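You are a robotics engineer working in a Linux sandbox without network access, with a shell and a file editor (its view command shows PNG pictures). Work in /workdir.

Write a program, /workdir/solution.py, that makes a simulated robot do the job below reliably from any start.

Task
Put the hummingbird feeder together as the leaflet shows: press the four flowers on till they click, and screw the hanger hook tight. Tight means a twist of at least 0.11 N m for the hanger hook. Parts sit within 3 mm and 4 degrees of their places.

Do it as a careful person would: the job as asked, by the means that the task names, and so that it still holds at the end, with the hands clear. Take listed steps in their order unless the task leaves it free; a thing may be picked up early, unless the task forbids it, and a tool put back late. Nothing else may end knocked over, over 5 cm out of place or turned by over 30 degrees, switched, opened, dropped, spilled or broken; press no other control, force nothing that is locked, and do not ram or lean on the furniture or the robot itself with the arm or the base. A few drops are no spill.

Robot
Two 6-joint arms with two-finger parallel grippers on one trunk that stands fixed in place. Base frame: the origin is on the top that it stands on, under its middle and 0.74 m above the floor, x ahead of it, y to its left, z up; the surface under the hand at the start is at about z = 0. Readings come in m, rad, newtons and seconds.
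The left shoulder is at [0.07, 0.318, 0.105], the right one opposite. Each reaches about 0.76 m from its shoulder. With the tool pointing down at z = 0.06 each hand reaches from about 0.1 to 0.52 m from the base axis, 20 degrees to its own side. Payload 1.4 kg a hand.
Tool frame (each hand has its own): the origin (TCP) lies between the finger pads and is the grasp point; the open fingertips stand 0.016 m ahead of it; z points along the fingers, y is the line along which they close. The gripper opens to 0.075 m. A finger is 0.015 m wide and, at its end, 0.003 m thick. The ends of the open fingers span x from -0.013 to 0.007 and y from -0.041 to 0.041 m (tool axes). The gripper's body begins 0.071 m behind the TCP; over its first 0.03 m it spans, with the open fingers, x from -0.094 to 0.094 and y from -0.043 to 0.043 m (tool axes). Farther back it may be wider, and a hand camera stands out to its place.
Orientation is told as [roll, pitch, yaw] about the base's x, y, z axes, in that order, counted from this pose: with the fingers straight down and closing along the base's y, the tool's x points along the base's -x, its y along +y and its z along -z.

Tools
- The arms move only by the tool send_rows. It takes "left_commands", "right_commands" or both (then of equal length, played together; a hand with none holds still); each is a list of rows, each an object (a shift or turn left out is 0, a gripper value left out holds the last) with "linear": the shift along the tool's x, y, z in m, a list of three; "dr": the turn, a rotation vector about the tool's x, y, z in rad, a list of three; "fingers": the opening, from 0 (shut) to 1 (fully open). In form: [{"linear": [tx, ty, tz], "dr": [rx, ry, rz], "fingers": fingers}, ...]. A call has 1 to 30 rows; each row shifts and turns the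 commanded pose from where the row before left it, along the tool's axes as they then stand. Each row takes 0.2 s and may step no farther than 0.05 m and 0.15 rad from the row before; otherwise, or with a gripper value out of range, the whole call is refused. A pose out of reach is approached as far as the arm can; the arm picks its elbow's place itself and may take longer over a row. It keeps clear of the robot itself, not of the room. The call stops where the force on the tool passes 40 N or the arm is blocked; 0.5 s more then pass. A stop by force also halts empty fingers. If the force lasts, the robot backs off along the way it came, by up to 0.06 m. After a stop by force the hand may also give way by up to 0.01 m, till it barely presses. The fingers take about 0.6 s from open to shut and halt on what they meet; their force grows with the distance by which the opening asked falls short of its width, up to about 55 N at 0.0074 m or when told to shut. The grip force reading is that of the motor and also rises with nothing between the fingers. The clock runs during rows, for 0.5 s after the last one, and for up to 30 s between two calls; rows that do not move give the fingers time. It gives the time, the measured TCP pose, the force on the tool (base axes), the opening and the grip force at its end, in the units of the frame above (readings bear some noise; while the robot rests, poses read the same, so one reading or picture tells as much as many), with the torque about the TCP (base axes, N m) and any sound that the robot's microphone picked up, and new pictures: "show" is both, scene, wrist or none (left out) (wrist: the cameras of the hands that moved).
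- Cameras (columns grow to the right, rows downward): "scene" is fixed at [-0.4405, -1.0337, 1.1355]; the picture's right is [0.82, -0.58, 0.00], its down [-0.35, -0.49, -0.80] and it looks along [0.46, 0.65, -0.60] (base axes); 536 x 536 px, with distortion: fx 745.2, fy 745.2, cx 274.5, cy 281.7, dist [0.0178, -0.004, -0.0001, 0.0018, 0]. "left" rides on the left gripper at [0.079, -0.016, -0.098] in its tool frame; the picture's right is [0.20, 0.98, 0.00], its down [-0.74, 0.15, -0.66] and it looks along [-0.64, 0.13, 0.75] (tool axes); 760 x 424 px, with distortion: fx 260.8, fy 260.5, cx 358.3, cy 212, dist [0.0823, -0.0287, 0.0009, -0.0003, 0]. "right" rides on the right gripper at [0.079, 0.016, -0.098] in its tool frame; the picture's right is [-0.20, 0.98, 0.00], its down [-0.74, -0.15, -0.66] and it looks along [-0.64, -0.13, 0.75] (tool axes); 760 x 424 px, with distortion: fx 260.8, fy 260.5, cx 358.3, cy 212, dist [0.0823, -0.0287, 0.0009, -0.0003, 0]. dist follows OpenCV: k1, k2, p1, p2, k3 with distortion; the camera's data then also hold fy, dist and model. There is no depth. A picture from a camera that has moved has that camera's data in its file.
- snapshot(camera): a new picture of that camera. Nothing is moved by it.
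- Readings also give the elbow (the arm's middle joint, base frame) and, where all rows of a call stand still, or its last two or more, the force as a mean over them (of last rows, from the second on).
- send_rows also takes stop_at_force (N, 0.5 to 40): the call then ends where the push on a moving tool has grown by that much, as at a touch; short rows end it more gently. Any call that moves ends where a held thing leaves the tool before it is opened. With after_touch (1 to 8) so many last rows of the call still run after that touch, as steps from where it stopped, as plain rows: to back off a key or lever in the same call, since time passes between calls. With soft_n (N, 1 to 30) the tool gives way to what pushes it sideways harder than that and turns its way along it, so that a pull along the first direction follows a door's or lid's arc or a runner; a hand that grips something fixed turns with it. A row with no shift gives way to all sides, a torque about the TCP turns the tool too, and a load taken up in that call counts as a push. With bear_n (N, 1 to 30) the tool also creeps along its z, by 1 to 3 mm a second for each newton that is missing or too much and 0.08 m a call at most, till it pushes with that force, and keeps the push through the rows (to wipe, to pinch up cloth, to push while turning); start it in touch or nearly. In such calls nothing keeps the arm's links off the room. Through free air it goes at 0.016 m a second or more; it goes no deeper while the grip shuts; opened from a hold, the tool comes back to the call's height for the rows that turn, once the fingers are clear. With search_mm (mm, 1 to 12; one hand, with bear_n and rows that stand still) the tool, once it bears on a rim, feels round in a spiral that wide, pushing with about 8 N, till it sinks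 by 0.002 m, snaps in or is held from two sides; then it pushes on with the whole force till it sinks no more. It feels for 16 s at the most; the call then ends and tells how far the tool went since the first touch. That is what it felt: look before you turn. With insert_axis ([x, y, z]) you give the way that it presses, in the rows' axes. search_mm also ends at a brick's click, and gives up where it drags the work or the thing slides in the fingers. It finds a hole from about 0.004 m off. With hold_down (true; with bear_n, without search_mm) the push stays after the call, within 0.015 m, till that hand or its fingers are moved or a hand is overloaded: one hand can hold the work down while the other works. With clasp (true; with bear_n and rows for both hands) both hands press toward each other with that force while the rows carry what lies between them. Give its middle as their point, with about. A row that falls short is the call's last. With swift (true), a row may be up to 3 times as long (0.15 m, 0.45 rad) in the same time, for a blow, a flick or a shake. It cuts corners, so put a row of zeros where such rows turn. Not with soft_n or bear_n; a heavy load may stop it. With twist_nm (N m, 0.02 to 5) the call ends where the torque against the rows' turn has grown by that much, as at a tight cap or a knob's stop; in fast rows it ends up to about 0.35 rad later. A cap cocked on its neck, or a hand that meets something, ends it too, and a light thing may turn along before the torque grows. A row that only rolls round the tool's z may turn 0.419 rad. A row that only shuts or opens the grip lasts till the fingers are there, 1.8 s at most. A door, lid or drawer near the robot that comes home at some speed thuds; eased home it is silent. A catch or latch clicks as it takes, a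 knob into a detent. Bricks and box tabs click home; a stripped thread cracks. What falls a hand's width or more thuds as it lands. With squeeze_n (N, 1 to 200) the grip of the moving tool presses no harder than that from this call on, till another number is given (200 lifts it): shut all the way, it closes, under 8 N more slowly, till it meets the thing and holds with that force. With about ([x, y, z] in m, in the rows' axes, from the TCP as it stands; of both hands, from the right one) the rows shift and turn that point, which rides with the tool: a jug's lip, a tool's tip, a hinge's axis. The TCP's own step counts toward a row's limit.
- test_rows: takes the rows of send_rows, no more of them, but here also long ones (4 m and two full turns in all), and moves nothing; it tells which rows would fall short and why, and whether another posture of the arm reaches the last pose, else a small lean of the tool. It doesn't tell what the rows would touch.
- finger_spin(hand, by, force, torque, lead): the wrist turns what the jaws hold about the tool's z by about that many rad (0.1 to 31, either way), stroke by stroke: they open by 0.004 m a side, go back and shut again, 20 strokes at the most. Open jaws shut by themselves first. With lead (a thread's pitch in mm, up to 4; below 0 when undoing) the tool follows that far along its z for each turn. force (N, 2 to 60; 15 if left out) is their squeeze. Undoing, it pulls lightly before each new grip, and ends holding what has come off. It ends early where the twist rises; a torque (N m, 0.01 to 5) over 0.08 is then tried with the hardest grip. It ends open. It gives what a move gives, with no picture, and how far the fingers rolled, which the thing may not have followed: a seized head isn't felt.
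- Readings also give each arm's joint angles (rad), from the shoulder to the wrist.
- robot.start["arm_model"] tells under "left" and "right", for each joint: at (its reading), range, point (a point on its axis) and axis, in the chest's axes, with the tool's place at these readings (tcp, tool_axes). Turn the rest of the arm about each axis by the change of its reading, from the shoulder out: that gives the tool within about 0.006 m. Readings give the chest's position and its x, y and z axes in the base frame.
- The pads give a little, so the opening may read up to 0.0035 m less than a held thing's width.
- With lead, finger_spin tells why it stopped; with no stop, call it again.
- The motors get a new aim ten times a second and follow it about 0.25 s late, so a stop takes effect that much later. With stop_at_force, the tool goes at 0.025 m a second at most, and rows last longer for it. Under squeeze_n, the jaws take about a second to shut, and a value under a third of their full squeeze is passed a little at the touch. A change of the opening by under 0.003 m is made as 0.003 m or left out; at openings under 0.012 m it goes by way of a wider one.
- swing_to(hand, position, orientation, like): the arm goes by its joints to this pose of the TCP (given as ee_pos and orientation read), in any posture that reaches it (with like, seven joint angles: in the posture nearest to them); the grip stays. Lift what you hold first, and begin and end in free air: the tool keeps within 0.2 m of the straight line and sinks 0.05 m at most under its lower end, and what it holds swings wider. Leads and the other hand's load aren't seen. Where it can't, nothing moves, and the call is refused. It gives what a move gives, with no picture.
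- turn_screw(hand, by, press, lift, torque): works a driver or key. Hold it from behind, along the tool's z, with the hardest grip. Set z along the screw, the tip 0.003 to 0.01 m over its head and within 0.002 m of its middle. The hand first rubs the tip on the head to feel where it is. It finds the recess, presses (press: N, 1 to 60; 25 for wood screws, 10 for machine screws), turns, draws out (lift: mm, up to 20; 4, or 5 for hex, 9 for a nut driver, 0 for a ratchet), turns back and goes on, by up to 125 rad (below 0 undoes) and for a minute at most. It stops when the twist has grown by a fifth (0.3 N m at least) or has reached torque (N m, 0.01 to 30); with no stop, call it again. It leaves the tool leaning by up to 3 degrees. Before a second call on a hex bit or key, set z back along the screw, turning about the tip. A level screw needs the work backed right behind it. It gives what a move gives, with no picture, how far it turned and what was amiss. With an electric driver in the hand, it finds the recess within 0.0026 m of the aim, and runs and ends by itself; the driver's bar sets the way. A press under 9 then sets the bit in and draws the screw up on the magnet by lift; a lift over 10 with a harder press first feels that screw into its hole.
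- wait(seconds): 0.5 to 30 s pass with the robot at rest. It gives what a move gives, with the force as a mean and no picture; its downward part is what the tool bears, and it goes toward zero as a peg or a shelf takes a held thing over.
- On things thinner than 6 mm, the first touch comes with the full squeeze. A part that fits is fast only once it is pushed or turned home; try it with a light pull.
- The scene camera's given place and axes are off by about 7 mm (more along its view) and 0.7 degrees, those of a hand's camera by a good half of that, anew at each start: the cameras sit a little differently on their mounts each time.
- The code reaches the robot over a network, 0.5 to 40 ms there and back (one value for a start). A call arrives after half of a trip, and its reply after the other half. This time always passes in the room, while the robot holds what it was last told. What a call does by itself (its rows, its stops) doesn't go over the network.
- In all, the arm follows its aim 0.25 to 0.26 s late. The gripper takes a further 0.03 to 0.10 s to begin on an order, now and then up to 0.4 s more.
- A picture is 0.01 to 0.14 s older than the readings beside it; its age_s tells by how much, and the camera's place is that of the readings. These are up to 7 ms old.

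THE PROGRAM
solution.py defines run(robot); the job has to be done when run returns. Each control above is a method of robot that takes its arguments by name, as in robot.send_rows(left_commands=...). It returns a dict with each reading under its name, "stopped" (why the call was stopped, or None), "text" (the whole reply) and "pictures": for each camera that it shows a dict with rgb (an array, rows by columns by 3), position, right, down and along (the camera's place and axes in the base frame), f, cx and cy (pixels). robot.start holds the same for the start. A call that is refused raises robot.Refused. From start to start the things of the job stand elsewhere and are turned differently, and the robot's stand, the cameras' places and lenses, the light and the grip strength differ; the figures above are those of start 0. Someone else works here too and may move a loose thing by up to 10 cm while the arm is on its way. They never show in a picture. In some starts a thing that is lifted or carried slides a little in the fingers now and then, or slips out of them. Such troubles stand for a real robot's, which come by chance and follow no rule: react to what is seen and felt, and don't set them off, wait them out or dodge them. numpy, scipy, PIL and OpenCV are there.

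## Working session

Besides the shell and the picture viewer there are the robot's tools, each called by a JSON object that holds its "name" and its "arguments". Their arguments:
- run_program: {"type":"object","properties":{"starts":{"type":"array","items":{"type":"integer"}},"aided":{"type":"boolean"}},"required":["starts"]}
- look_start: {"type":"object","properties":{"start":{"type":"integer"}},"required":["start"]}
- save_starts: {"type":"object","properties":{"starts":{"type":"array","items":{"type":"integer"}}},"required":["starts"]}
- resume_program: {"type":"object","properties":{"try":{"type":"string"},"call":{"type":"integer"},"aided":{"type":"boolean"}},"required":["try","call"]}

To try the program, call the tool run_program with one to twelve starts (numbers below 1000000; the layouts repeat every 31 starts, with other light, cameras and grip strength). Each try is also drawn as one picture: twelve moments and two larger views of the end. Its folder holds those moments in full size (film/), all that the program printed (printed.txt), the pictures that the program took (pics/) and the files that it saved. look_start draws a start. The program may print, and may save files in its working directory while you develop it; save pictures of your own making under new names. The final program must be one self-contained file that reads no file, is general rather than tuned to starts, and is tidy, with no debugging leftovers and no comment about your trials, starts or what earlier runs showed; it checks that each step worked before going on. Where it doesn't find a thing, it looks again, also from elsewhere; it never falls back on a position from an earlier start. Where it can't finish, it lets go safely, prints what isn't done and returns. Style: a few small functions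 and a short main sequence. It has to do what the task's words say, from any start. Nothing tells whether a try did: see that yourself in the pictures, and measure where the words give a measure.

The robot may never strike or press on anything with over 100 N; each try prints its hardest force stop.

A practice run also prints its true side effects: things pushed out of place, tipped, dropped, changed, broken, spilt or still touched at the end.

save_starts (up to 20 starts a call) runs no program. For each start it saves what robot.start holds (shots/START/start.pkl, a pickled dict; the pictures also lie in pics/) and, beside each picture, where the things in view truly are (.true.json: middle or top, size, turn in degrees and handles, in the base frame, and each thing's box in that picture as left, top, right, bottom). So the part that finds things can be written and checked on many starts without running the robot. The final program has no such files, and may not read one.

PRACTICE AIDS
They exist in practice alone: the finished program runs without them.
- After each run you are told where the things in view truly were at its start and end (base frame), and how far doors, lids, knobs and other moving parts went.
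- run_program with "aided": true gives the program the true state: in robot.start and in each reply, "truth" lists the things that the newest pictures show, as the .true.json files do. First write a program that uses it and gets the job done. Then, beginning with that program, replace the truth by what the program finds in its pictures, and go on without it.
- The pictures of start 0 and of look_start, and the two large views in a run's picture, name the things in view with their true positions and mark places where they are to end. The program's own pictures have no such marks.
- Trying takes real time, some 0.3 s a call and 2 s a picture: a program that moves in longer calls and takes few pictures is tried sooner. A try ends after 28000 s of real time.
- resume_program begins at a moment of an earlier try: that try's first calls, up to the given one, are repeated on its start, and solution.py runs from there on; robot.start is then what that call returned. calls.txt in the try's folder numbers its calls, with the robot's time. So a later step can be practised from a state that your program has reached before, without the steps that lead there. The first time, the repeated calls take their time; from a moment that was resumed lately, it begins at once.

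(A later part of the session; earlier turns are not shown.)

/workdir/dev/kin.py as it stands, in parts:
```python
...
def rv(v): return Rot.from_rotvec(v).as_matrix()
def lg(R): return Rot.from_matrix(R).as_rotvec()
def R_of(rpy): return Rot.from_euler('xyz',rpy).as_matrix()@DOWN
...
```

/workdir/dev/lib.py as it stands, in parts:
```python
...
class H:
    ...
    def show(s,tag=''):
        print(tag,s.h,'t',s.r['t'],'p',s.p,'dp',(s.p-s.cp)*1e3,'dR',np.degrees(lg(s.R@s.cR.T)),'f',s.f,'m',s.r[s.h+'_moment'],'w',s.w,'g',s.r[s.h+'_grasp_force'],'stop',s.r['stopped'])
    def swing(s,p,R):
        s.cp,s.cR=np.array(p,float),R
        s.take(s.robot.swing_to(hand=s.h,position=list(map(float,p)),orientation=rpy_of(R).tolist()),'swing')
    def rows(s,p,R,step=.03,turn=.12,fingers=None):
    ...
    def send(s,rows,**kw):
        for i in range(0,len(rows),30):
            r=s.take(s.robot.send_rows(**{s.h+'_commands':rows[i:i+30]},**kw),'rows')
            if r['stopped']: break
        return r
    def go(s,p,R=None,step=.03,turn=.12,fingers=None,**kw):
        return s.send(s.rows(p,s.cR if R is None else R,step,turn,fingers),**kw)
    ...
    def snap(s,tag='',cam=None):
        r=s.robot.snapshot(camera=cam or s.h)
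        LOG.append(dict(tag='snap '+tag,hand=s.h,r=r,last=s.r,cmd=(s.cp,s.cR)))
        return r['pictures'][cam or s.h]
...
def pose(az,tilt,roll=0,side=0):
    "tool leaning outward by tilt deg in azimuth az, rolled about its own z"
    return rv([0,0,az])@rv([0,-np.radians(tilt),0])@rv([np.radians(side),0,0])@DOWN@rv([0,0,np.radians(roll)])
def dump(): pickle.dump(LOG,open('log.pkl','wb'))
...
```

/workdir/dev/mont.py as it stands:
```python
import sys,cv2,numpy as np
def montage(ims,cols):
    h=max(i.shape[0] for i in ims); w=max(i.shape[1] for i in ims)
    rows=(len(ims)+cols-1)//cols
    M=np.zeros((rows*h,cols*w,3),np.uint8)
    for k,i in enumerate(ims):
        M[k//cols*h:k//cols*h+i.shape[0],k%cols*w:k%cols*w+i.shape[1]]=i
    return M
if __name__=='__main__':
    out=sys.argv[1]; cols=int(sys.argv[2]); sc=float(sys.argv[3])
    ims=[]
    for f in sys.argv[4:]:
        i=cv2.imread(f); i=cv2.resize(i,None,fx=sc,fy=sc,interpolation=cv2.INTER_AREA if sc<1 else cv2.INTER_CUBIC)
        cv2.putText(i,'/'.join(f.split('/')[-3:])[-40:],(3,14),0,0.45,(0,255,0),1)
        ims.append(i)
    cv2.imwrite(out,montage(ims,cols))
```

{"name": "run_program", "arguments": {"starts": [29], "aided": true}}

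```text
start 29: the program ran to its end; ended at 284 s after 284 calls; force stops 0; side effects: none; picture: runs/005_start29/film.png
truly, at the start (base frame, m): nectar dish middle [0.307, -0.22, 0.048], turned 62.0 degrees; perch ring middle [0.308, 0.002, 0.006], turned -87.0 degrees; feeder cover middle [0.411, -0.469, 0.015], turned 3.0 degrees; ant moat middle [0.065, -0.089, 0.013], turned -171.0 degrees; feeder flower middle [0.148, -0.248, 0.008], turned -89.0 degrees; feeder flower middle [0.174, -0.451, 0.008], turned 106.0 degrees; feeder flower middle [0.103, -0.536, 0.008], turned 165.0 degrees; feeder flower middle [0.294, -0.484, 0.008], turned 34.0 degrees; hanger hook middle [0.367, 0.19, 0.011], turned -42.0 degrees; yellow plant label middle [0.391, 0.35, 0.03], turned -90.0 degrees; pink plant label middle [0.389, 0.39, 0.03], turned -90.0 degrees; purple pot middle [0.302, 0.362, 0.037], turned -90.0 degrees; hook block middle [0.416, 0.186, 0.01], turned -102.0 degrees; purple plant label middle [0.389, 0.43, 0.03], turned -90.0 degrees; label stand middle [0.39, 0.41, 0.011], turned -90.0 degrees; blue plant label middle [0.389, 0.47, 0.03], turned -90.0 degrees
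truly, at the end (base frame, m): nectar dish middle [0.307, -0.22, 0.048], turned 62.0 degrees; perch ring middle [0.308, 0.002, 0.006], turned -87.0 degrees; feeder cover middle [0.411, -0.469, 0.015], turned 3.0 degrees; ant moat middle [0.065, -0.089, 0.013], turned -171.0 degrees; feeder flower middle [0.148, -0.248, 0.008], turned -89.0 degrees; feeder flower middle [0.174, -0.451, 0.008], turned 106.0 degrees; feeder flower middle [0.103, -0.536, 0.008], turned 165.0 degrees; feeder flower middle [0.294, -0.484, 0.008], turned 34.0 degrees; hanger hook middle [0.367, 0.19, 0.011], turned -42.0 degrees; purple pot middle [0.302, 0.362, 0.037], turned -90.0 degrees; hook block middle [0.416, 0.186, 0.01], turned -102.0 degrees; blue pot middle [0.215, 0.362, 0.037], turned -90.0 degrees; feeder leaflet middle [0.549, -0.11, 0.133], turned -89.0 degrees
4.0165 -22.4162   6.4581   7.6073] [3.1 7.  1.9]
right 14 [ 0.9597 -0.3096  2.0872  0.8394  1.0882  0.059 ] [  3.3369  18.6153 -17.1987  26.5579  19.8365   9.0092] [1.6 3.6 3.5]
right 15 [ 0.8358  0.2204  2.001   0.2827  1.341  -1.4194] [  7.2043 -19.4343  17.9677  28.3099 -19.9535  12.4379] [-4.5 -5.  -1.3]
right 16 [0.6316 0.368  1.3186 1.3882 1.3227 0.8415] [  5.3651 -29.0372  30.3883 -28.2469 -10.6677 -17.5416] [-7.6 -5.1 -4.4]
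right 17 [ 1.4756  0.2114  1.584   1.3648  2.0289 -0.959 ] [ -9.6471  29.6054 -15.0294  17.1915 -17.8881  15.0073] [0.4 6.5 2.9]
right 18 [ 1.2619  0.3441  1.5935  1.084   1.9702 -0.1317] [  5.0893 -25.1431  -5.5043  16.0365  22.8393 -15.3168] [-1.3  0.4  3.3]
right 19 [ 1.047  -0.1967  2.2101  0.6941  1.8622  0.4343] [  3.999   21.6521 -16.1024  19.8845  18.841  -19.2554] [2.1 6.1 1.9]
right 20 [0.5559 0.0001 2.0886 0.7289 1.0821 0.6235] [  3.0972 -17.1342  19.4127 -18.8566  20.8787 -19.5487] [-5.3 -1.9 -1.8]
right 21 [ 0.9847  0.1988  1.5469  1.3732  1.4757 -0.5597] [ -5.6905 -22.8289  24.1326 -24.2253 -18.7225  13.6639] [-3.9 -5.7 -4.5]
right 0 
 [[ 30.   33.   36.   30.   24.   18.   12.    6.    0.   -6.  -12.    0. ]
 [ 23.8  24.1  30.8  29.2  24.3  22.6  17.6  12.6   7.3   0.8  -6.4  -1.5]
 [ -6.2  -8.9  -5.2  -0.8   0.3   4.6   5.6   6.6   7.3   6.8   5.6  -1.5]]
right 1 
 [[ 30.   33.   36.   30.   24.   18.   12.    6.    0.   -6.  -12.    0. ]
 [ 10.5  13.7  14.1  15.3  14.3  14.8  15.3  13.6  14.1  14.2  12.9  13.2]
 [-19.5 -19.3 -21.9 -14.7  -9.7  -3.2   3.3   7.6  14.1  20.2  24.9  13.2]]
right 2 
 [[ 30.   33.   36.   30.   24.   18.   12.    6.   -0.   -6.  -12.   -0. ]
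 [ 13.8  19.2  20.8  21.3  20.8  23.4  23.   21.6  16.6   6.2   5.2   5.2]
 [-16.2 -13.8 -15.2  -8.7  -3.2   5.4  11.   15.6  16.6  12.2  17.2   5.2]]
right 3 
 [[ 30.   33.   36.   30.   24.   18.   12.    6.   -0.   -6.  -12.   -0. ]
 [  6.7   7.    7.    7.    7.1   7.5   7.9   7.9   6.1   5.8   6.6   7. ]
 [-23.3 -26.  -29.  -23.  -16.9 -10.5  -4.1   1.9   6.1  11.8  18.6   7. ]]
right 4 
 [[ 30.   33.   36.   30.   24.   18.   12.    6.   -0.   -6.  -12.   -0. ]
 [ 10.4  10.   18.6  19.   16.5  14.6  14.8  14.   13.9  11.8  12.2  12.1]
 [-19.6 -23.  -17.4 -11.   -7.5  -3.4   2.8   8.   13.9  17.8  24.2  12.1]]
right 5 
 [[ 30.   33.   36.   30.   24.   18.   12.    6.    0.   -6.  -12.    0. ]
 [ 17.6  16.9  17.2  17.2  18.9  18.9  15.9  15.9  14.4   2.6   1.    1.3]
 [-12.4 -16.1 -18.8 -12.8  -5.1   0.9   3.9   9.9  14.4   8.6  13.    1.3]]
```

```bash
cd /workdir; cat > dev/vis.py <<'E'
import numpy as np, cv2, pickle
from scipy.optimize import least_squares
from scipy.ndimage import map_coordinates
from kin import *
np.set_printoptions(precision=4,suppress=True,linewidth=200)
class Cam:
    def __init__(s,pic):
        s.p=np.array(pic['position']);s.R=Rot.from_matrix(np.array([pic['right'],pic['down'],pic['along']]).T).as_matrix()
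        s.K=np.array([[pic['f'],0,pic['cx']],[0,pic['fy'],pic['cy']],[0,0,1]]);s.d=np.array(pic['dist'],float);s.rgb=pic['rgb']
    def projc(s,C):
        z=np.maximum(C[...,2],1e-3);x=C[...,0]/z;y=C[...,1]/z;r2=np.minimum(x*x+y*y,3.);k1,k2,p1,p2,k3=s.d
        g=1+k1*r2+k2*r2*r2
        return np.stack([s.K[0,0]*(x*g+2*p1*x*y+p2*(r2+2*x*x))+s.K[0,2],s.K[1,1]*(y*g+p1*(r2+2*y*y)+2*p2*x*y)+s.K[1,2]],-1)
    def proj(s,P,p=None,R=None): return s.projc((np.asarray(P)-(s.p if p is None else p))@(s.R if R is None else R))
    def rays(s,uv):
        n=cv2.undistortPointsIter(np.asarray(uv,float).reshape(-1,1,2),s.K,s.d,None,None,(3,30,1e-7))[:,0]
        return np.c_[n,np.ones(len(n))]
def redness(rgb):
    f=cv2.GaussianBlur(rgb.astype(np.float32),(0,0),.8)+6
    return (f[...,0]-f[...,1]*1.5+f[...,2]*.5)/(f.sum(2))*3
def samp(M,uv): return map_coordinates(M,[uv[...,1],uv[...,0]],order=1,cval=np.nan)
def circ(c,r,z,a): return np.stack([c[0]+r*np.cos(a),c[1]+r*np.sin(a),0*a+z],-1)
def ringmodel(c,eye,dims):
    ro,ri,zo,zi=dims
    a=np.linspace(0,2*np.pi,120,endpoint=False);u=np.c_[np.cos(a),np.sin(a)]
    out=[]
    for r,zt,sg in((ro,zo,1),(ri,zi,-1)):
        face=((eye[:2]-c[:2]-r*u)*u).sum(1)*sg>0
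        z=np.where(face,0,zt)
        P=circ(c,r,z,a);out.append((P,P+np.c_[-u[:,1],u[:,0],0*a]*1e-3,P+np.c_[u,0*a]*1e-3*sg))
    return [np.concatenate(x) for x in zip(*out)]
def edges(cam,M,G,P,T,N,w,p,R):
    uv=cam.proj(P,p,R);t=cam.proj(T,p,R)-uv;n=np.c_[t[:,1],-t[:,0]];n/=np.linalg.norm(n,axis=1)[:,None]+1e-9
    n*=np.sign(((cam.proj(N,p,R)-uv)*n).sum(1))[:,None]
    s=np.arange(-w-2,w+2.01,.5);S=samp(M,uv[:,None]+s[:,None]*n[:,None])
    g=np.nan_to_num(S[:,:-4]-S[:,4:]);k=g[:,1:-1].argmax(1)+1;i=np.arange(len(k))
    a,b,c=g[i,k-1],g[i,k],g[i,k+1];d=s[2:-2][k]+.5*np.clip(.5*(a-c)/(a-2*b+c-1e-9),-1,1)
    e=uv+d[:,None]*n
    ok=(b>.15)&(samp(G,e+3*n)>.1)
    return e,n,ok
def fitring(cam,c,dims=(.098,.0665,.011,.011),show=None):
    M=redness(cam.rgb);f=cam.rgb.astype(np.float32)+6;G=cv2.GaussianBlur((f[...,0]-f[...,2])/f.sum(2)*3,(0,0),1)-.15
    B=cv2.GaussianBlur((M>.45).astype(np.float32),(0,0),3)
    a=np.linspace(0,2*np.pi,60);Q=np.r_[circ(c,.095,.007,a),circ(c,.069,.007,a)]
    best=max(((np.nan_to_num(samp(B,cam.proj(Q,cam.p,cam.R@rv([x,y,0])))).sum(),x,y) for x in np.arange(-.14,.14,.01) for y in np.arange(-.14,.14,.01)))
    p,R=cam.p.copy(),cam.R@rv([best[1],best[2],0])
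    for w in (12,8,5,3,2,2):
        P,T,N=ringmodel(c,p,dims);e,n,ok=edges(cam,M,G,P,T,N,w,p,R)
        def res(x):
            r=rv(x[3:]);return np.r_[((cam.proj(P[ok],c+r@(p-c)+x[:3],r@R)-e[ok])*n[ok]).sum(1),x[5]*1e3,x[3:5]*3]
        o=least_squares(res,np.zeros(6),loss='cauchy',f_scale=w/5);x=o.x;r=rv(x[3:]);p,R=c+r@(p-c)+x[:3],r@R
    r=res(x)[:-3];inl=np.abs(r)<1
    if show is not None:
        im=cam.rgb[...,::-1].copy()
        for q in cam.proj(P,p,R): cv2.circle(im,tuple(np.round(q).astype(int)),0,(255,255,0))
        for q in e[ok][inl]: cv2.circle(im,tuple(np.round(q).astype(int)),1,(0,255,0))
        show.append(im)
    return p,R,inl.sum(),np.sqrt(np.mean(r[inl]**2))
E
cat > dev/f1.py <<'E'
from vis import *
from mont import montage
import sys
L=pickle.load(open(sys.argv[1]+'/log.pkl','rb'))
S=[e for e in L if e['tag'].startswith('snap')]
c=np.array([.308,.002,0]);ims=[]
for dims in [(.098,ri,zo,zi) for ri in(.064,.066,.068,.07) for zo,zi in((.011,.011),(.008,.011))]:
    o=[fitring(Cam(e['r']['pictures'][e['hand']]),c,dims)[2:] for e in S[::6]]
    print(dims,np.mean(o,0))
for e in S[::11]:
    cam=Cam(e['r']['pictures'][e['hand']]);p,R,n,rms=fitring(cam,c,show=ims)
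    print(e['hand'],n,rms,(p-cam.p)*1e3,np.degrees(lg(R@cam.R.T)))
cv2.imwrite('dev/a.png',montage(ims,2))
E
python3 dev/f1.py runs/005_start29
```

```text
(0.098, 0.064, 0.011, 0.011) [81.25    0.3527]
(0.098, 0.064, 0.008, 0.011) [83.25    0.3326]
(0.098, 0.066, 0.011, 0.011) [87.375   0.3395]
(0.098, 0.066, 0.008, 0.011) [93.25    0.3616]
(0.098, 0.068, 0.011, 0.011) [119.75     0.3517]
(0.098, 0.068, 0.008, 0.011) [155.25     0.3686]
(0.098, 0.07, 0.011, 0.011) [135.25     0.4242]
(0.098, 0.07, 0.008, 0.011) [124.625    0.4572]
left 99 0.383925469274348 [-27.4798   6.3451   7.7111] [-2.6401  0.8996 -2.8525]
left 96 0.37058700047218146 [-10.1428  10.6286  -2.4978] [-4.2558 -1.3518 -3.309 ]
right 106 0.25453278070744884 [  4.1348  -2.8275 -10.0402] [-1.1491 -0.8398 -2.0863]
right 102 0.250029978795563 [14.317   6.5556 -2.2213] [-1.4822  1.577  -1.8421]
```

View /workdir/dev/a.png

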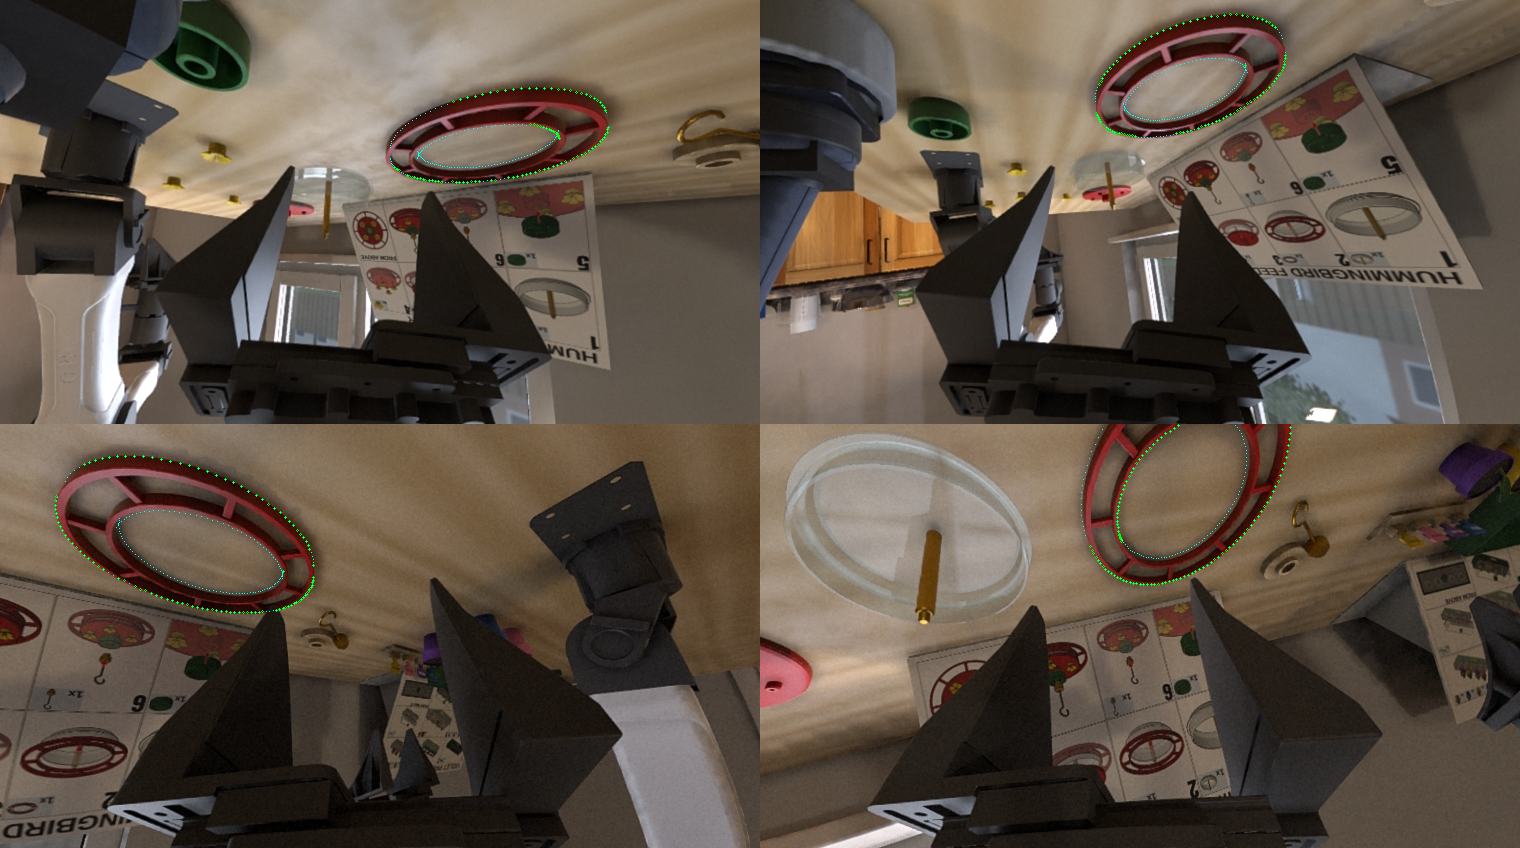

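```bash
cd /workdir; cat > dev/f1.py <<'E'
from vis import *
import sys
L=pickle.load(open(sys.argv[1]+'/log.pkl','rb'))
S=[e for e in L if e['tag'].startswith('snap')]
c=np.array([.308,.002,0])
for dims in [(.098,ri,zo,zi) for ri in(.0684,.0688,.0692) for zo,zi in((.007,.011),(.008,.011),(.009,.011),(.008,.010))]:
    o=[fitring(Cam(e['r']['pictures'][e['hand']]),c,dims)[2:] for e in S[::4]]
    print(dims,np.mean(o,0))
import pickle
for s in range(0,40,3):
    d=pickle.load(open(f'shots/{s}/start.pkl','rb'));o=''
    for h in('left','right'):
        cam=Cam(d['pictures'][h]);R=R_of(d[h+'_orientation']);o+=f"{cam.K[0,0]} {cam.K[0,2]} {cam.d[:2]} {R.T@(cam.p-d[h+'_ee_pos'])} {R.T@cam.R[:,2]} | "
    print(s,o)
E
python3 dev/f1.py runs/005_start29
```

```text
(0.098, 0.0684, 0.007, 0.011) [159.2727   0.3918]
(0.098, 0.0684, 0.008, 0.011) [164.4545   0.3571]
(0.098, 0.0684, 0.009, 0.011) [159.9091   0.3801]
(0.098, 0.0684, 0.008, 0.01) [166.1818   0.329 ]
(0.098, 0.0688, 0.007, 0.011) [154.7273   0.4164]
(0.098, 0.0688, 0.008, 0.011) [161.0909   0.3766]
(0.098, 0.0688, 0.009, 0.011) [160.3636   0.353 ]
(0.098, 0.0688, 0.008, 0.01) [160.1818   0.3675]
(0.098, 0.0692, 0.007, 0.011) [144.9091   0.4243]
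(0.098, 0.0692, 0.008, 0.011) [152.0909   0.3983]
(0.098, 0.0692, 0.009, 0.011) [156.3636   0.3696]
(0.098, 0.0692, 0.008, 0.01) [151.2727   0.4165]
0 260.8 358.3 [ 0.0823 -0.0287] [ 0.0784 -0.0163 -0.0976] [-0.642   0.1339  0.7549] | 260.8 358.3 [ 0.0823 -0.0287] [ 0.0794  0.0161 -0.0973] [-0.6429 -0.1326  0.7544] | 
3 260.8 358.3 [ 0.0823 -0.0287] [ 0.0793 -0.0162 -0.0976] [-0.6426  0.1347  0.7543] | 260.8 358.3 [ 0.0823 -0.0287] [ 0.0777  0.0159 -0.0972] [-0.6434 -0.1328  0.7539] | 
6 260.8 358.3 [ 0.0823 -0.0287] [ 0.0786 -0.017  -0.0976] [-0.6416  0.1338  0.7553] | 260.8 358.3 [ 0.0823 -0.0287] [ 0.0786  0.0174 -0.0971] [-0.6421 -0.1334  0.7549] | 
9 260.8 358.3 [ 0.0823 -0.0287] [ 0.0791 -0.0161 -0.0977] [-0.6429  0.1322  0.7544] | 260.8 358.3 [ 0.0823 -0.0287] [ 0.078   0.0162 -0.0971] [-0.6431 -0.1347  0.7538] | 
12 260.8 358.3 [ 0.0823 -0.0287] [ 0.0785 -0.0167 -0.0973] [-0.6419  0.1336  0.755 ] | 260.8 358.3 [ 0.0823 -0.0287] [ 0.079   0.0169 -0.0974] [-0.6428 -0.133   0.7544] | 
15 260.8 358.3 [ 0.0823 -0.0287] [ 0.079  -0.016  -0.0974] [-0.6433  0.1332  0.7539] | 260.8 358.3 [ 0.0823 -0.0287] [ 0.0778  0.016  -0.0977] [-0.6421 -0.1326  0.755 ] | 
18 260.8 358.3 [ 0.0823 -0.0287] [ 0.0785 -0.0162 -0.0975] [-0.6433  0.1339  0.7538] | 260.8 358.3 [ 0.0823 -0.0287] [ 0.079   0.0155 -0.0972] [-0.6435 -0.1326  0.7538] | 
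21 260.8 358.3 [ 0.0823 -0.0287] [ 0.0788 -0.0162 -0.0975] [-0.6426  0.1344  0.7543] | 260.8 358.3 [ 0.0823 -0.0287] [ 0.0778  0.0161 -0.0973] [-0.6433 -0.1316  0.7542] | 
24 260.8 358.3 [ 0.0823 -0.0287] [ 0.0786 -0.0168 -0.0977] [-0.6423  0.1355  0.7543] | 260.8 358.3 [ 0.0823 -0.0287] [ 0.0786  0.0173 -0.0972] [-0.6432 -0.1317  0.7543] | 
27 260.8 358.3 [ 0.0823 -0.0287] [ 0.0782 -0.0163 -0.0972] [-0.6436  0.1322  0.7539] | 260.8 358.3 [ 0.0823 -0.0287] [ 0.0797  0.0159 -0.0974] [-0.6432 -0.135   0.7537] | 
30 260.8 358.3 [ 0.0823 -0.0287] [ 0.0792 -0.0161 -0.0975] [-0.6426  0.134   0.7544] | 260.8 358.3 [ 0.0823 -0.0287] [ 0.0779  0.0156 -0.0973] [-0.6421 -0.1322  0.7551] | 
33 260.8 358.3 [ 0.0823 -0.0287] [ 0.0786 -0.0158 -0.0974] [-0.644   0.1319  0.7536] | 260.8 358.3 [ 0.0823 -0.0287] [ 0.0782  0.0155 -0.0973] [-0.6435 -0.1339  0.7536] | 
36 260.8 358.3 [ 0.0823 -0.0287] [ 0.0783 -0.0162 -0.0976] [-0.6423  0.1339  0.7546] | 260.8 358.3 [ 0.0823 -0.0287] [ 0.0796  0.0159 -0.0971] [-0.6438 -0.1318  0.7537] | 
39 260.8 358.3 [ 0.0823 -0.0287] [ 0.0778 -0.0165 -0.0979] [-0.6413  0.1338  0.7555] | 260.8 358.3 [ 0.0823 -0.0287] [ 0.0795  0.0164 -0.0972] [-0.643  -0.1316  0.7545] | 
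```

```bash
cd /workdir; cat > dev/f2.py <<'E'
from vis import *
import sys,os
run=sys.argv[1]
L=pickle.load(open(run+'/log.pkl','rb'))
start=L[0]['r']
c=np.array([t for t in start['truth'] if t['name']=='perch ring'][0]['centre']);c[2]=0
D={'left':[],'right':[]}
for i,e in enumerate(L):
    if not e['tag'].startswith('snap'): continue
    h=e['hand'];cam=Cam(e['r']['pictures'][h]);p,R,n,rms=fitring(cam,c,(.098,.0684,.008,.0102))
    r=e['last'];k=Kin(start,h)
    q,_=k.ik(np.array(r[h+'_ee_pos']),R_of(r[h+'_orientation']),np.array(r[h+'_joint angles'])[J])
    qc,_=k.ik(*e['cmd'],q)
    D[h].append(dict(q=q,qc=qc,cc=R.T@(c-p),nz=R[2],n=n,rms=rms,cp=cam.p,cR=cam.R))
pickle.dump((D,start,c),open(run+'/ringfit.pkl','wb'))
E
python3 dev/f2.py runs/005_start29
cat > dev/f3.py <<'E'
from vis import *
import sys
D,start,c=pickle.load(open(sys.argv[1]+'/ringfit.pkl','rb'))
def grav(k,q):
    p,R,A,P=k.fk(q,True)
    ms=[(1.47,(P[1]+P[2])/2,2),(0.98,(P[2]+P[3])/2,3),(.47,(P[3]+P[4])/2,4),(.4,(P[4]+P[5])/2,5),(.7,P[5]+R[:,2]*.05,6)]
    t=np.zeros(6)
    for m,x,n in ms:
        for j in range(n): t[j]+=A[j]@np.cross(x-P[j],[0,0,-9.81*m])
    return t
for h in D:
    k=Kin(start,h);S=[d for d in D[h] if d['n']>110]
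    p,R=k.fk(S[0]['q']);mp=np.mean([k.fk(d['q'])[1].T@(d['cp']-k.fk(d['q'])[0]) for d in S],0);mR=Rot.from_matrix([k.fk(d['q'])[1].T@d['cR'] for d in S]).mean().as_matrix()
    print(h,len(S),mp,Rot.from_matrix(mR).as_rotvec())
    for d in S: d['g']=grav(k,d['q']);d['s']=np.clip((d['qc']-d['q'])/.008,-1,1)
    def res(x,use):
        x=x*use;o=[]
        for d in S:
            p,R=k.fk(d['q']+x[:6]+x[12:18]*d['g']+x[18:24]*d['s']+x[24:30]*np.tanh(d['g']/.05))
            p=p+R@(mp+x[6:9]);R=R@mR@rv(x[9:12])
            o.append(np.r_[(R@d['cc']+p-c)*1e3,(R@d['nz'])[:2]*300])
        return np.r_[np.ravel(o),x[:6]/.05,x[6:9]/.008,x[9:12]/.01,x[12:18]/.05,x[18:30]/.02]
    for name,idx in(('none',[]),('off+mount',range(12)),('+comp',range(18)),('+dir',range(24)),('+comp+gsign',[*range(18),*range(24,30)]),('all',range(30))):
        use=np.zeros(30);use[list(idx)]=1
        o=least_squares(res,np.zeros(30),args=(use,));r=res(o.x,use)[:5*len(S)].reshape(-1,5)
        print(name,'rms',np.sqrt((r**2).mean(0)));print('   ',[np.round(z*1e3,1) for z in(o.x*use).reshape(5,6) if z.any()])
    print(np.round(r.T,1))
E
python3 dev/f3.py runs/005_start29
```

```text
left 16 [ 0.0777 -0.016  -0.0963] [-0.5997 -0.4878  1.303 ]
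none rms [12.8607 14.8579 12.2713  8.9524 16.7763]
    []
off+mount rms [1.6217 1.5126 2.7003 2.0659 2.2323]
    [array([ 15.4, -21.3,  50.3, -83.5, -33.5, -15.7]), array([  5.9,  -3.1, -16.2,  -2.6,  -0.8,   0.7])]
+comp rms [1.2359 1.0112 1.5651 1.318  1.9989]
    [array([ 16.1, -47.4,  94.5, -71.9, -33.1, -16.9]), array([  6. ,  -2.4, -10.1,  -3.6,  -1.8,  -0.3]), array([-0. ,  2.2, -9.8, 20.2, 50.3, -0. ])]
+dir rms [1.1617 0.9263 1.4289 1.1873 1.7316]
    [array([ 15.7, -42.5,  94.2, -72.2, -32.9, -16.9]), array([  6.3,  -2.6, -11.2,  -2.7,  -2. ,  -0.4]), array([ 0. ,  1.7, -9.4, 12.4, 41.6, -0. ]), array([-2. , -0.9, -4.1, -5.8, -1.5,  0.2])]
+comp+gsign rms [0.9478 1.0273 1.5119 1.2217 1.957 ]
    [array([ 16.1, -40.9,  74.4, -74.5, -31.8, -15.9]), array([  5.9,  -2.5, -10. ,  -4.2,  -1.8,  -0.3]), array([ 0. ,  2.2, -8.4, 16.6,  7.5,  0. ]), array([-0. , -6.5, 11.9,  5.6,  7.9,  0. ])]
all rms [0.8732 1.0075 1.4136 1.0838 1.6758]
    [array([ 15.8, -36. ,  76.5, -73.1, -31.5, -15.8]), array([  6.3,  -2.7, -11. ,  -3.7,  -1.9,  -0.4]), array([ 0. ,  1.7, -8.6, 10.9, -0.7,  0. ]), array([-2.1, -0.8, -3.7, -5.3, -1.4,  1.9]), array([ 0. , -5.8, 12.2,  3.4,  7.8,  0. ])]
[[-0.1  0.4  1.9 -0.5  1.  -1.3 -0.7  0.6  1.3  0.6  0.9  0.6 -0.2 -0.1 -1.1  0.2]
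 [-0.2 -1.7  0.3  1.1 -0.   1.2 -1.9  0.2 -1.7 -0.2 -1.  -0.9 -0.8  1.1 -0.2  0.6]
 [-0.8 -0.4 -2.1 -0.9  0.9  0.5 -1.9  1.1  1.7  1.2 -0.4 -2.1  1.9 -1.4  2.3  0.2]
 [-1.  -2.2 -0.3  0.6  0.6 -0.4 -0.3 -0.7  0.7  0.2  1.9 -1.   1.7  1.1  1.3 -0.7]
 [-3.2  2.9 -0.7 -1.1  1.2 -0.1 -0.5  1.4 -2.   2.9 -0.1  1.4 -2.2  1.  -0.3 -0.2]]
right 22 [ 0.0789  0.0159 -0.0976] [-0.5156 -0.6321  1.6892]
none rms [11.0679 12.177  12.0782  7.4454  9.3727]
    []
off+mount rms [1.6617 1.9666 1.3462 1.9539 2.1437]
    [array([-18.6,  10.3,   8.1,  18.8,  17.9,  60. ]), array([-8.4,  3. ,  7.3, -7.6, -4.7, -1.9])]
+comp rms [1.4565 1.8063 1.1882 1.7491 1.8749]
    [array([-19.5,  10. , -50.3,  21.7,  18.3,  58.1]), array([-8.5,  3.4,  8.7, -7.8, -3.3, -1. ]), array([-0. , -0.1,  9.6,  6.1, -1.6, -0. ])]
+dir rms [1.1209 1.3229 0.9299 1.3934 1.7167]
    [array([-17.6,   7.3, -34.5,  18.5,  18.8,  60. ]), array([-8.4,  3.2,  7.4, -6.9, -3.3, -0.8]), array([ 0. ,  0.7,  7.1,  3.9, -4.7, -0. ]), array([-6.8, -1.6,  0.4, -1.2, -3. , -5.1])]
+comp+gsign rms [1.4141 1.4955 1.1728 1.6085 1.734 ]
    [array([-19. ,   8.8, -43.2,  53.7,  19.7,  59.4]), array([-8.3,  3.4,  8.5, -6.5, -3.4, -0.9]), array([ 0. , -0. ,  9.6,  6.3, 43.5, -0. ]), array([ -0. ,   1.4,  -6.9, -33.4,  -9.9,  -0. ])]
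all rms [1.1562 1.1225 0.9306 1.3593 1.6387]
    [array([-17.4,   6.2, -31.4,  36.5,  19.7,  61. ]), array([-8.4,  3.2,  7.5, -6.3, -3.3, -0.8]), array([-0. ,  0.7,  7.4,  4.1, 25.6, -0. ]), array([-6.1, -1.7,  0.4, -1.2, -2.2, -4.2]), array([  0. ,   1. ,  -5. , -18.2,  -6.4,  -0. ])]
[[-0.1 -1.4 -1.3 -0.6  0.4  0.2  0.9  1.6  1.1 -1.1  3.1 -0.1 -1.4 -0.1 -1.8 -0.1 -1.   0.8 -0.7  0.3  0.5 -1.5]
 [ 1.4 -0.4  1.8 -0.3 -0.7 -1.  -1.2 -0.7 -0.4  1.8  0.2 -2.8  0.  -0.1  1.1  0.   0.5  0.9  0.4 -1.9 -1.1 -0.1]
 [ 1.6  1.   1.3  0.2 -0.5 -0.5 -1.8  0.7  0.3  1.5  0.1 -1.7  0.2 -0.  -0.3 -1.7 -0.6  0.5  0.5 -0.6 -0.4 -0.2]
 [ 0.1  1.1  1.5 -1.3  0.2  0.5  0.2 -0.1 -0.6  0.2  1.8  2.2 -2.6  2.1 -0.1 -0.8  3.3  0.6  0.7 -0.4 -0.4  1.7]
 [-0.1 -0.  -0.5 -0.8  0.1  0.2 -1.   0.7  0.6 -1.7 -2.1  1.1 -4.8  0.9 -1.  -0.5  3.3 -2.5  1.5  0.9 -0.6 -1. ]]
```

```bash
cd /workdir; cat > solution.py <<'E'
import sys; sys.path.insert(0,'/workdir/dev')
from lib import *
def run(robot):
    L=H(robot,'left');Rr=H(robot,'right')
    for A,p in((L,[.2,.16,.05]),(Rr,[.3,-.37,.05])):
        az=A.az(p)
        A.swing([p[0],p[1],.15],pose(az,0));A.go(p)
        for f in (1,.66,.33,0):
            A.send([dict(fingers=f)]+[{}]*3);A.snap('fingers');A.show(f)
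        A.go([p[0],p[1],.16],fingers=1)
    Rr.swing([.2,-.17,.22],pose(Rr.az([.2,-.17]),45))
    p=[.27,.02,.12]
    for roll,f in ((-100,1),(-50,1),(0,1),(45,1),(100,1),(0,0),(90,0)):
        L.go(p,pose(L.az(p),0,roll),fingers=f);L.send([{}]*3);L.show();L.snap('other','right')
    dump()
E
```

```text
(no output)
```

{"name": "run_program", "arguments": {"starts": [29]}}

```text
start 29: the program ran to its end; ended at 47 s after 44 calls; force stops 0; side effects: none; picture: runs/006_start29/film.png
truly, at the start (base frame, m): nectar dish middle [0.307, -0.22, 0.048], turned 62.0 degrees; perch ring middle [0.308, 0.002, 0.006], turned -87.0 degrees; feeder cover middle [0.411, -0.469, 0.015], turned 3.0 degrees; ant moat middle [0.065, -0.089, 0.013], turned -171.0 degrees; feeder flower middle [0.148, -0.248, 0.008], turned -89.0 degrees; feeder flower middle [0.174, -0.451, 0.008], turned 106.0 degrees; feeder flower middle [0.103, -0.536, 0.008], turned 165.0 degrees; feeder flower middle [0.294, -0.484, 0.008], turned 34.0 degrees; hanger hook middle [0.367, 0.19, 0.011], turned -42.0 degrees; yellow plant label middle [0.391, 0.35, 0.03], turned -90.0 degrees; pink plant label middle [0.389, 0.39, 0.03], turned -90.0 degrees; purple pot middle [0.302, 0.362, 0.037], turned -90.0 degrees; hook block middle [0.416, 0.186, 0.01], turned -102.0 degrees; purple plant label middle [0.389, 0.43, 0.03], turned -90.0 degrees; label stand middle [0.39, 0.41, 0.011], turned -90.0 degrees; blue plant label middle [0.389, 0.47, 0.03], turned -90.0 degrees
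truly, at the end (base frame, m): nectar dish middle [0.307, -0.22, 0.048], turned 62.0 degrees; perch ring middle [0.308, 0.002, 0.006], turned -87.0 degrees; feeder cover middle [0.411, -0.469, 0.015], turned 3.0 degrees; ant moat middle [0.065, -0.089, 0.013], turned -171.0 degrees; feeder flower middle [0.148, -0.248, 0.008], turned -89.0 degrees; feeder flower middle [0.174, -0.451, 0.008], turned 106.0 degrees; feeder flower middle [0.103, -0.536, 0.008], turned 165.0 degrees; feeder flower middle [0.294, -0.484, 0.008], turned 34.0 degrees; hanger hook middle [0.367, 0.19, 0.011], turned -42.0 degrees; hook block middle [0.416, 0.186, 0.01], turned -102.0 degrees; feeder leaflet middle [0.549, -0.11, 0.133], turned -89.0 degrees; purple pot middle [0.302, 0.362, 0.037], turned -90.0 degrees; blue pot middle [0.215, 0.362, 0.037], turned -90.0 degrees; yellow plant label middle [0.391, 0.35, 0.03], turned -90.0 degrees; label stand middle [0.39, 0.41, 0.011], turned -90.0 degrees
1 left t 3.9 p [0.1987 0.1586 0.056 ] dp [-1.3 -1.4  6. ] dR [-1.0517  0.4897 -0.3821] f [ 0.8 -0.1  3.7] m [-0.02, 0.14, -0.05] w 0.0749 g 0.1 stop None
0.66 left t 5.4 p [0.1986 0.1583 0.0558] dp [-1.4 -1.7  5.8] dR [-1.0925  0.3688 -0.4402] f [-0.2  0.3  3.1] m [0.01, 0.18, -0.04] w 0.0499 g 0.1 stop None
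0.33 left t 6.9 p [0.1986 0.1588 0.055 ] dp [-1.4 -1.2  5. ] dR [-1.0111  0.4495 -0.4391] f [ 0.5 -0.8  3.4] m [0.0, 0.15, -0.07] w 0.025 g 0.1 stop None
0 left t 8.5 p [0.1987 0.1591 0.0549] dp [-1.3 -0.9  4.9] dR [-1.0111  0.4495 -0.4391] f [0.5 0.  2.7] m [-0.01, 0.14, -0.02] w 0.0 g 44.7 stop None
1 right t 13.6 p [ 0.3005 -0.3701  0.059 ] dp [ 0.5 -0.1  9. ] dR [ 0.3222 -0.7479  0.564 ] f [ 0.4 -1.1  3. ] m [0.08, 0.1, 0.06] w 0.0749 g 0.1 stop None
0.66 right t 15.2 p [ 0.3004 -0.3699  0.0588] dp [0.4 0.1 8.8] dR [ 0.323  -0.7475  0.6786] f [-1.8  0.   3.1] m [0.08, 0.13, 0.07] w 0.0499 g 0.0 stop None
0.33 right t 16.7 p [ 0.3009 -0.3706  0.0584] dp [ 0.9 -0.6  8.4] dR [ 0.2749 -0.9131  0.5648] f [0.  0.2 3.3] m [0.04, 0.11, 0.06] w 0.025 g 0.1 stop None
0 right t 18.2 p [ 0.3008 -0.3701  0.0581] dp [ 0.8 -0.1  8.1] dR [ 0.3065 -0.8029  0.5642] f [ 0.1 -0.9  3.5] m [0.1, 0.09, 0.03] w 0.0 g 44.5 stop None
 left t 25.4 p [0.2631 0.0275 0.1206] dp [-6.9  7.5  0.6] dR [ 0.1588  1.5043 -0.4126] f [-4.1  4.9 -3.8] m [0.01, 0.14, -0.05] w 0.0749 g 0.0 stop None
 left t 28.6 p [0.2696 0.0201 0.1215] dp [-0.4  0.1  1.5] dR [-1.3216 -0.0568  1.238 ] f [-5.4  7.3 -3.7] m [-0.18, 0.0, 0.04] w 0.0749 g 0.0 stop None
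 left t 31.9 p [0.2685 0.0207 0.121 ] dp [-1.5  0.7  1. ] dR [-1.443  -0.0942  1.0971] f [-4.5  8.5 -5.2] m [-0.15, 0.04, 0.06] w 0.0749 g 0.0 stop None
 left t 34.9 p [0.2716 0.0158 0.1165] dp [ 1.6 -4.2 -3.5] dR [-0.501   0.5859  1.2976] f [ 3.3 -5.1  2.7] m [-0.09, 0.06, 0.06] w 0.0749 g 0.1 stop None
 left t 38.1 p [0.2707 0.0212 0.1139] dp [ 0.7  1.2 -6.1] dR [1.1546 1.5049 1.2268] f [ 4.9 -6.4  3.2] m [0.09, 0.1, 0.07] w 0.0749 g 0.0 stop None
 left t 42.8 p [0.2668 0.0183 0.1205] dp [-3.2 -1.7  0.5] dR [-1.4447 -0.0631 -1.3665] f [-5.8  7.1 -4.3] m [-0.16, -0.03, -0.06] w 0.0 g 44.6 stop None
 left t 47.2 p [0.2698 0.021  0.1135] dp [-0.2  1.  -6.5] dR [1.1884 1.5584 1.0852] f [ 5.3 -6.8  2.8] m [0.07, 0.11, 0.04] w 0.0 g 44.5 stop None
```

```bash
cd /workdir; ls runs; cd runs/006*/pics; ls *.png
```

```text
002_start1
004_start1
005_start29
006_start29
000_left.png
000_right.png
000_scene.png
004_left.png
007_left.png
009_left.png
011_left.png
017_right.png
019_right.png
022_right.png
024_right.png
030_right.png
033_right.png
037_right.png
040_right.png
044_right.png
048_right.png
051_right.png
```

```bash
cd /workdir/runs/006_start29/pics; ls -l --time-style=full-iso . .. | awk '{print $7,$9}' | head -8; python3 - <<'E'
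import cv2,sys,numpy as np
sys.path.insert(0,'/workdir/dev')
from mont import montage
g=lambda i:(255*(i/255.)**.6).astype(np.uint8)
ims=[g(cv2.imread(f+'.png')) for f in ['004_left','011_left','017_right','024_right']]
cv2.imwrite('/workdir/dev/a.png',montage(ims,2))
ims=[cv2.resize(g(cv2.imread(f+'_right.png'))[::-1,::-1][120:380,270:530],None,fx=1.5,fy=1.5,interpolation=cv2.INTER_CUBIC) for f in ['030','033','037','040','044','048','051']]
cv2.imwrite('/workdir/dev/b.png',montage(ims,4))
E
```

```text
 
 
00:00:00.000000000 000_left.json
00:00:00.000000000 000_left.png
00:00:00.000000000 000_right.json
00:00:00.000000000 000_right.png
00:00:00.000000000 000_scene.json
00:00:00.000000000 000_scene.png
```

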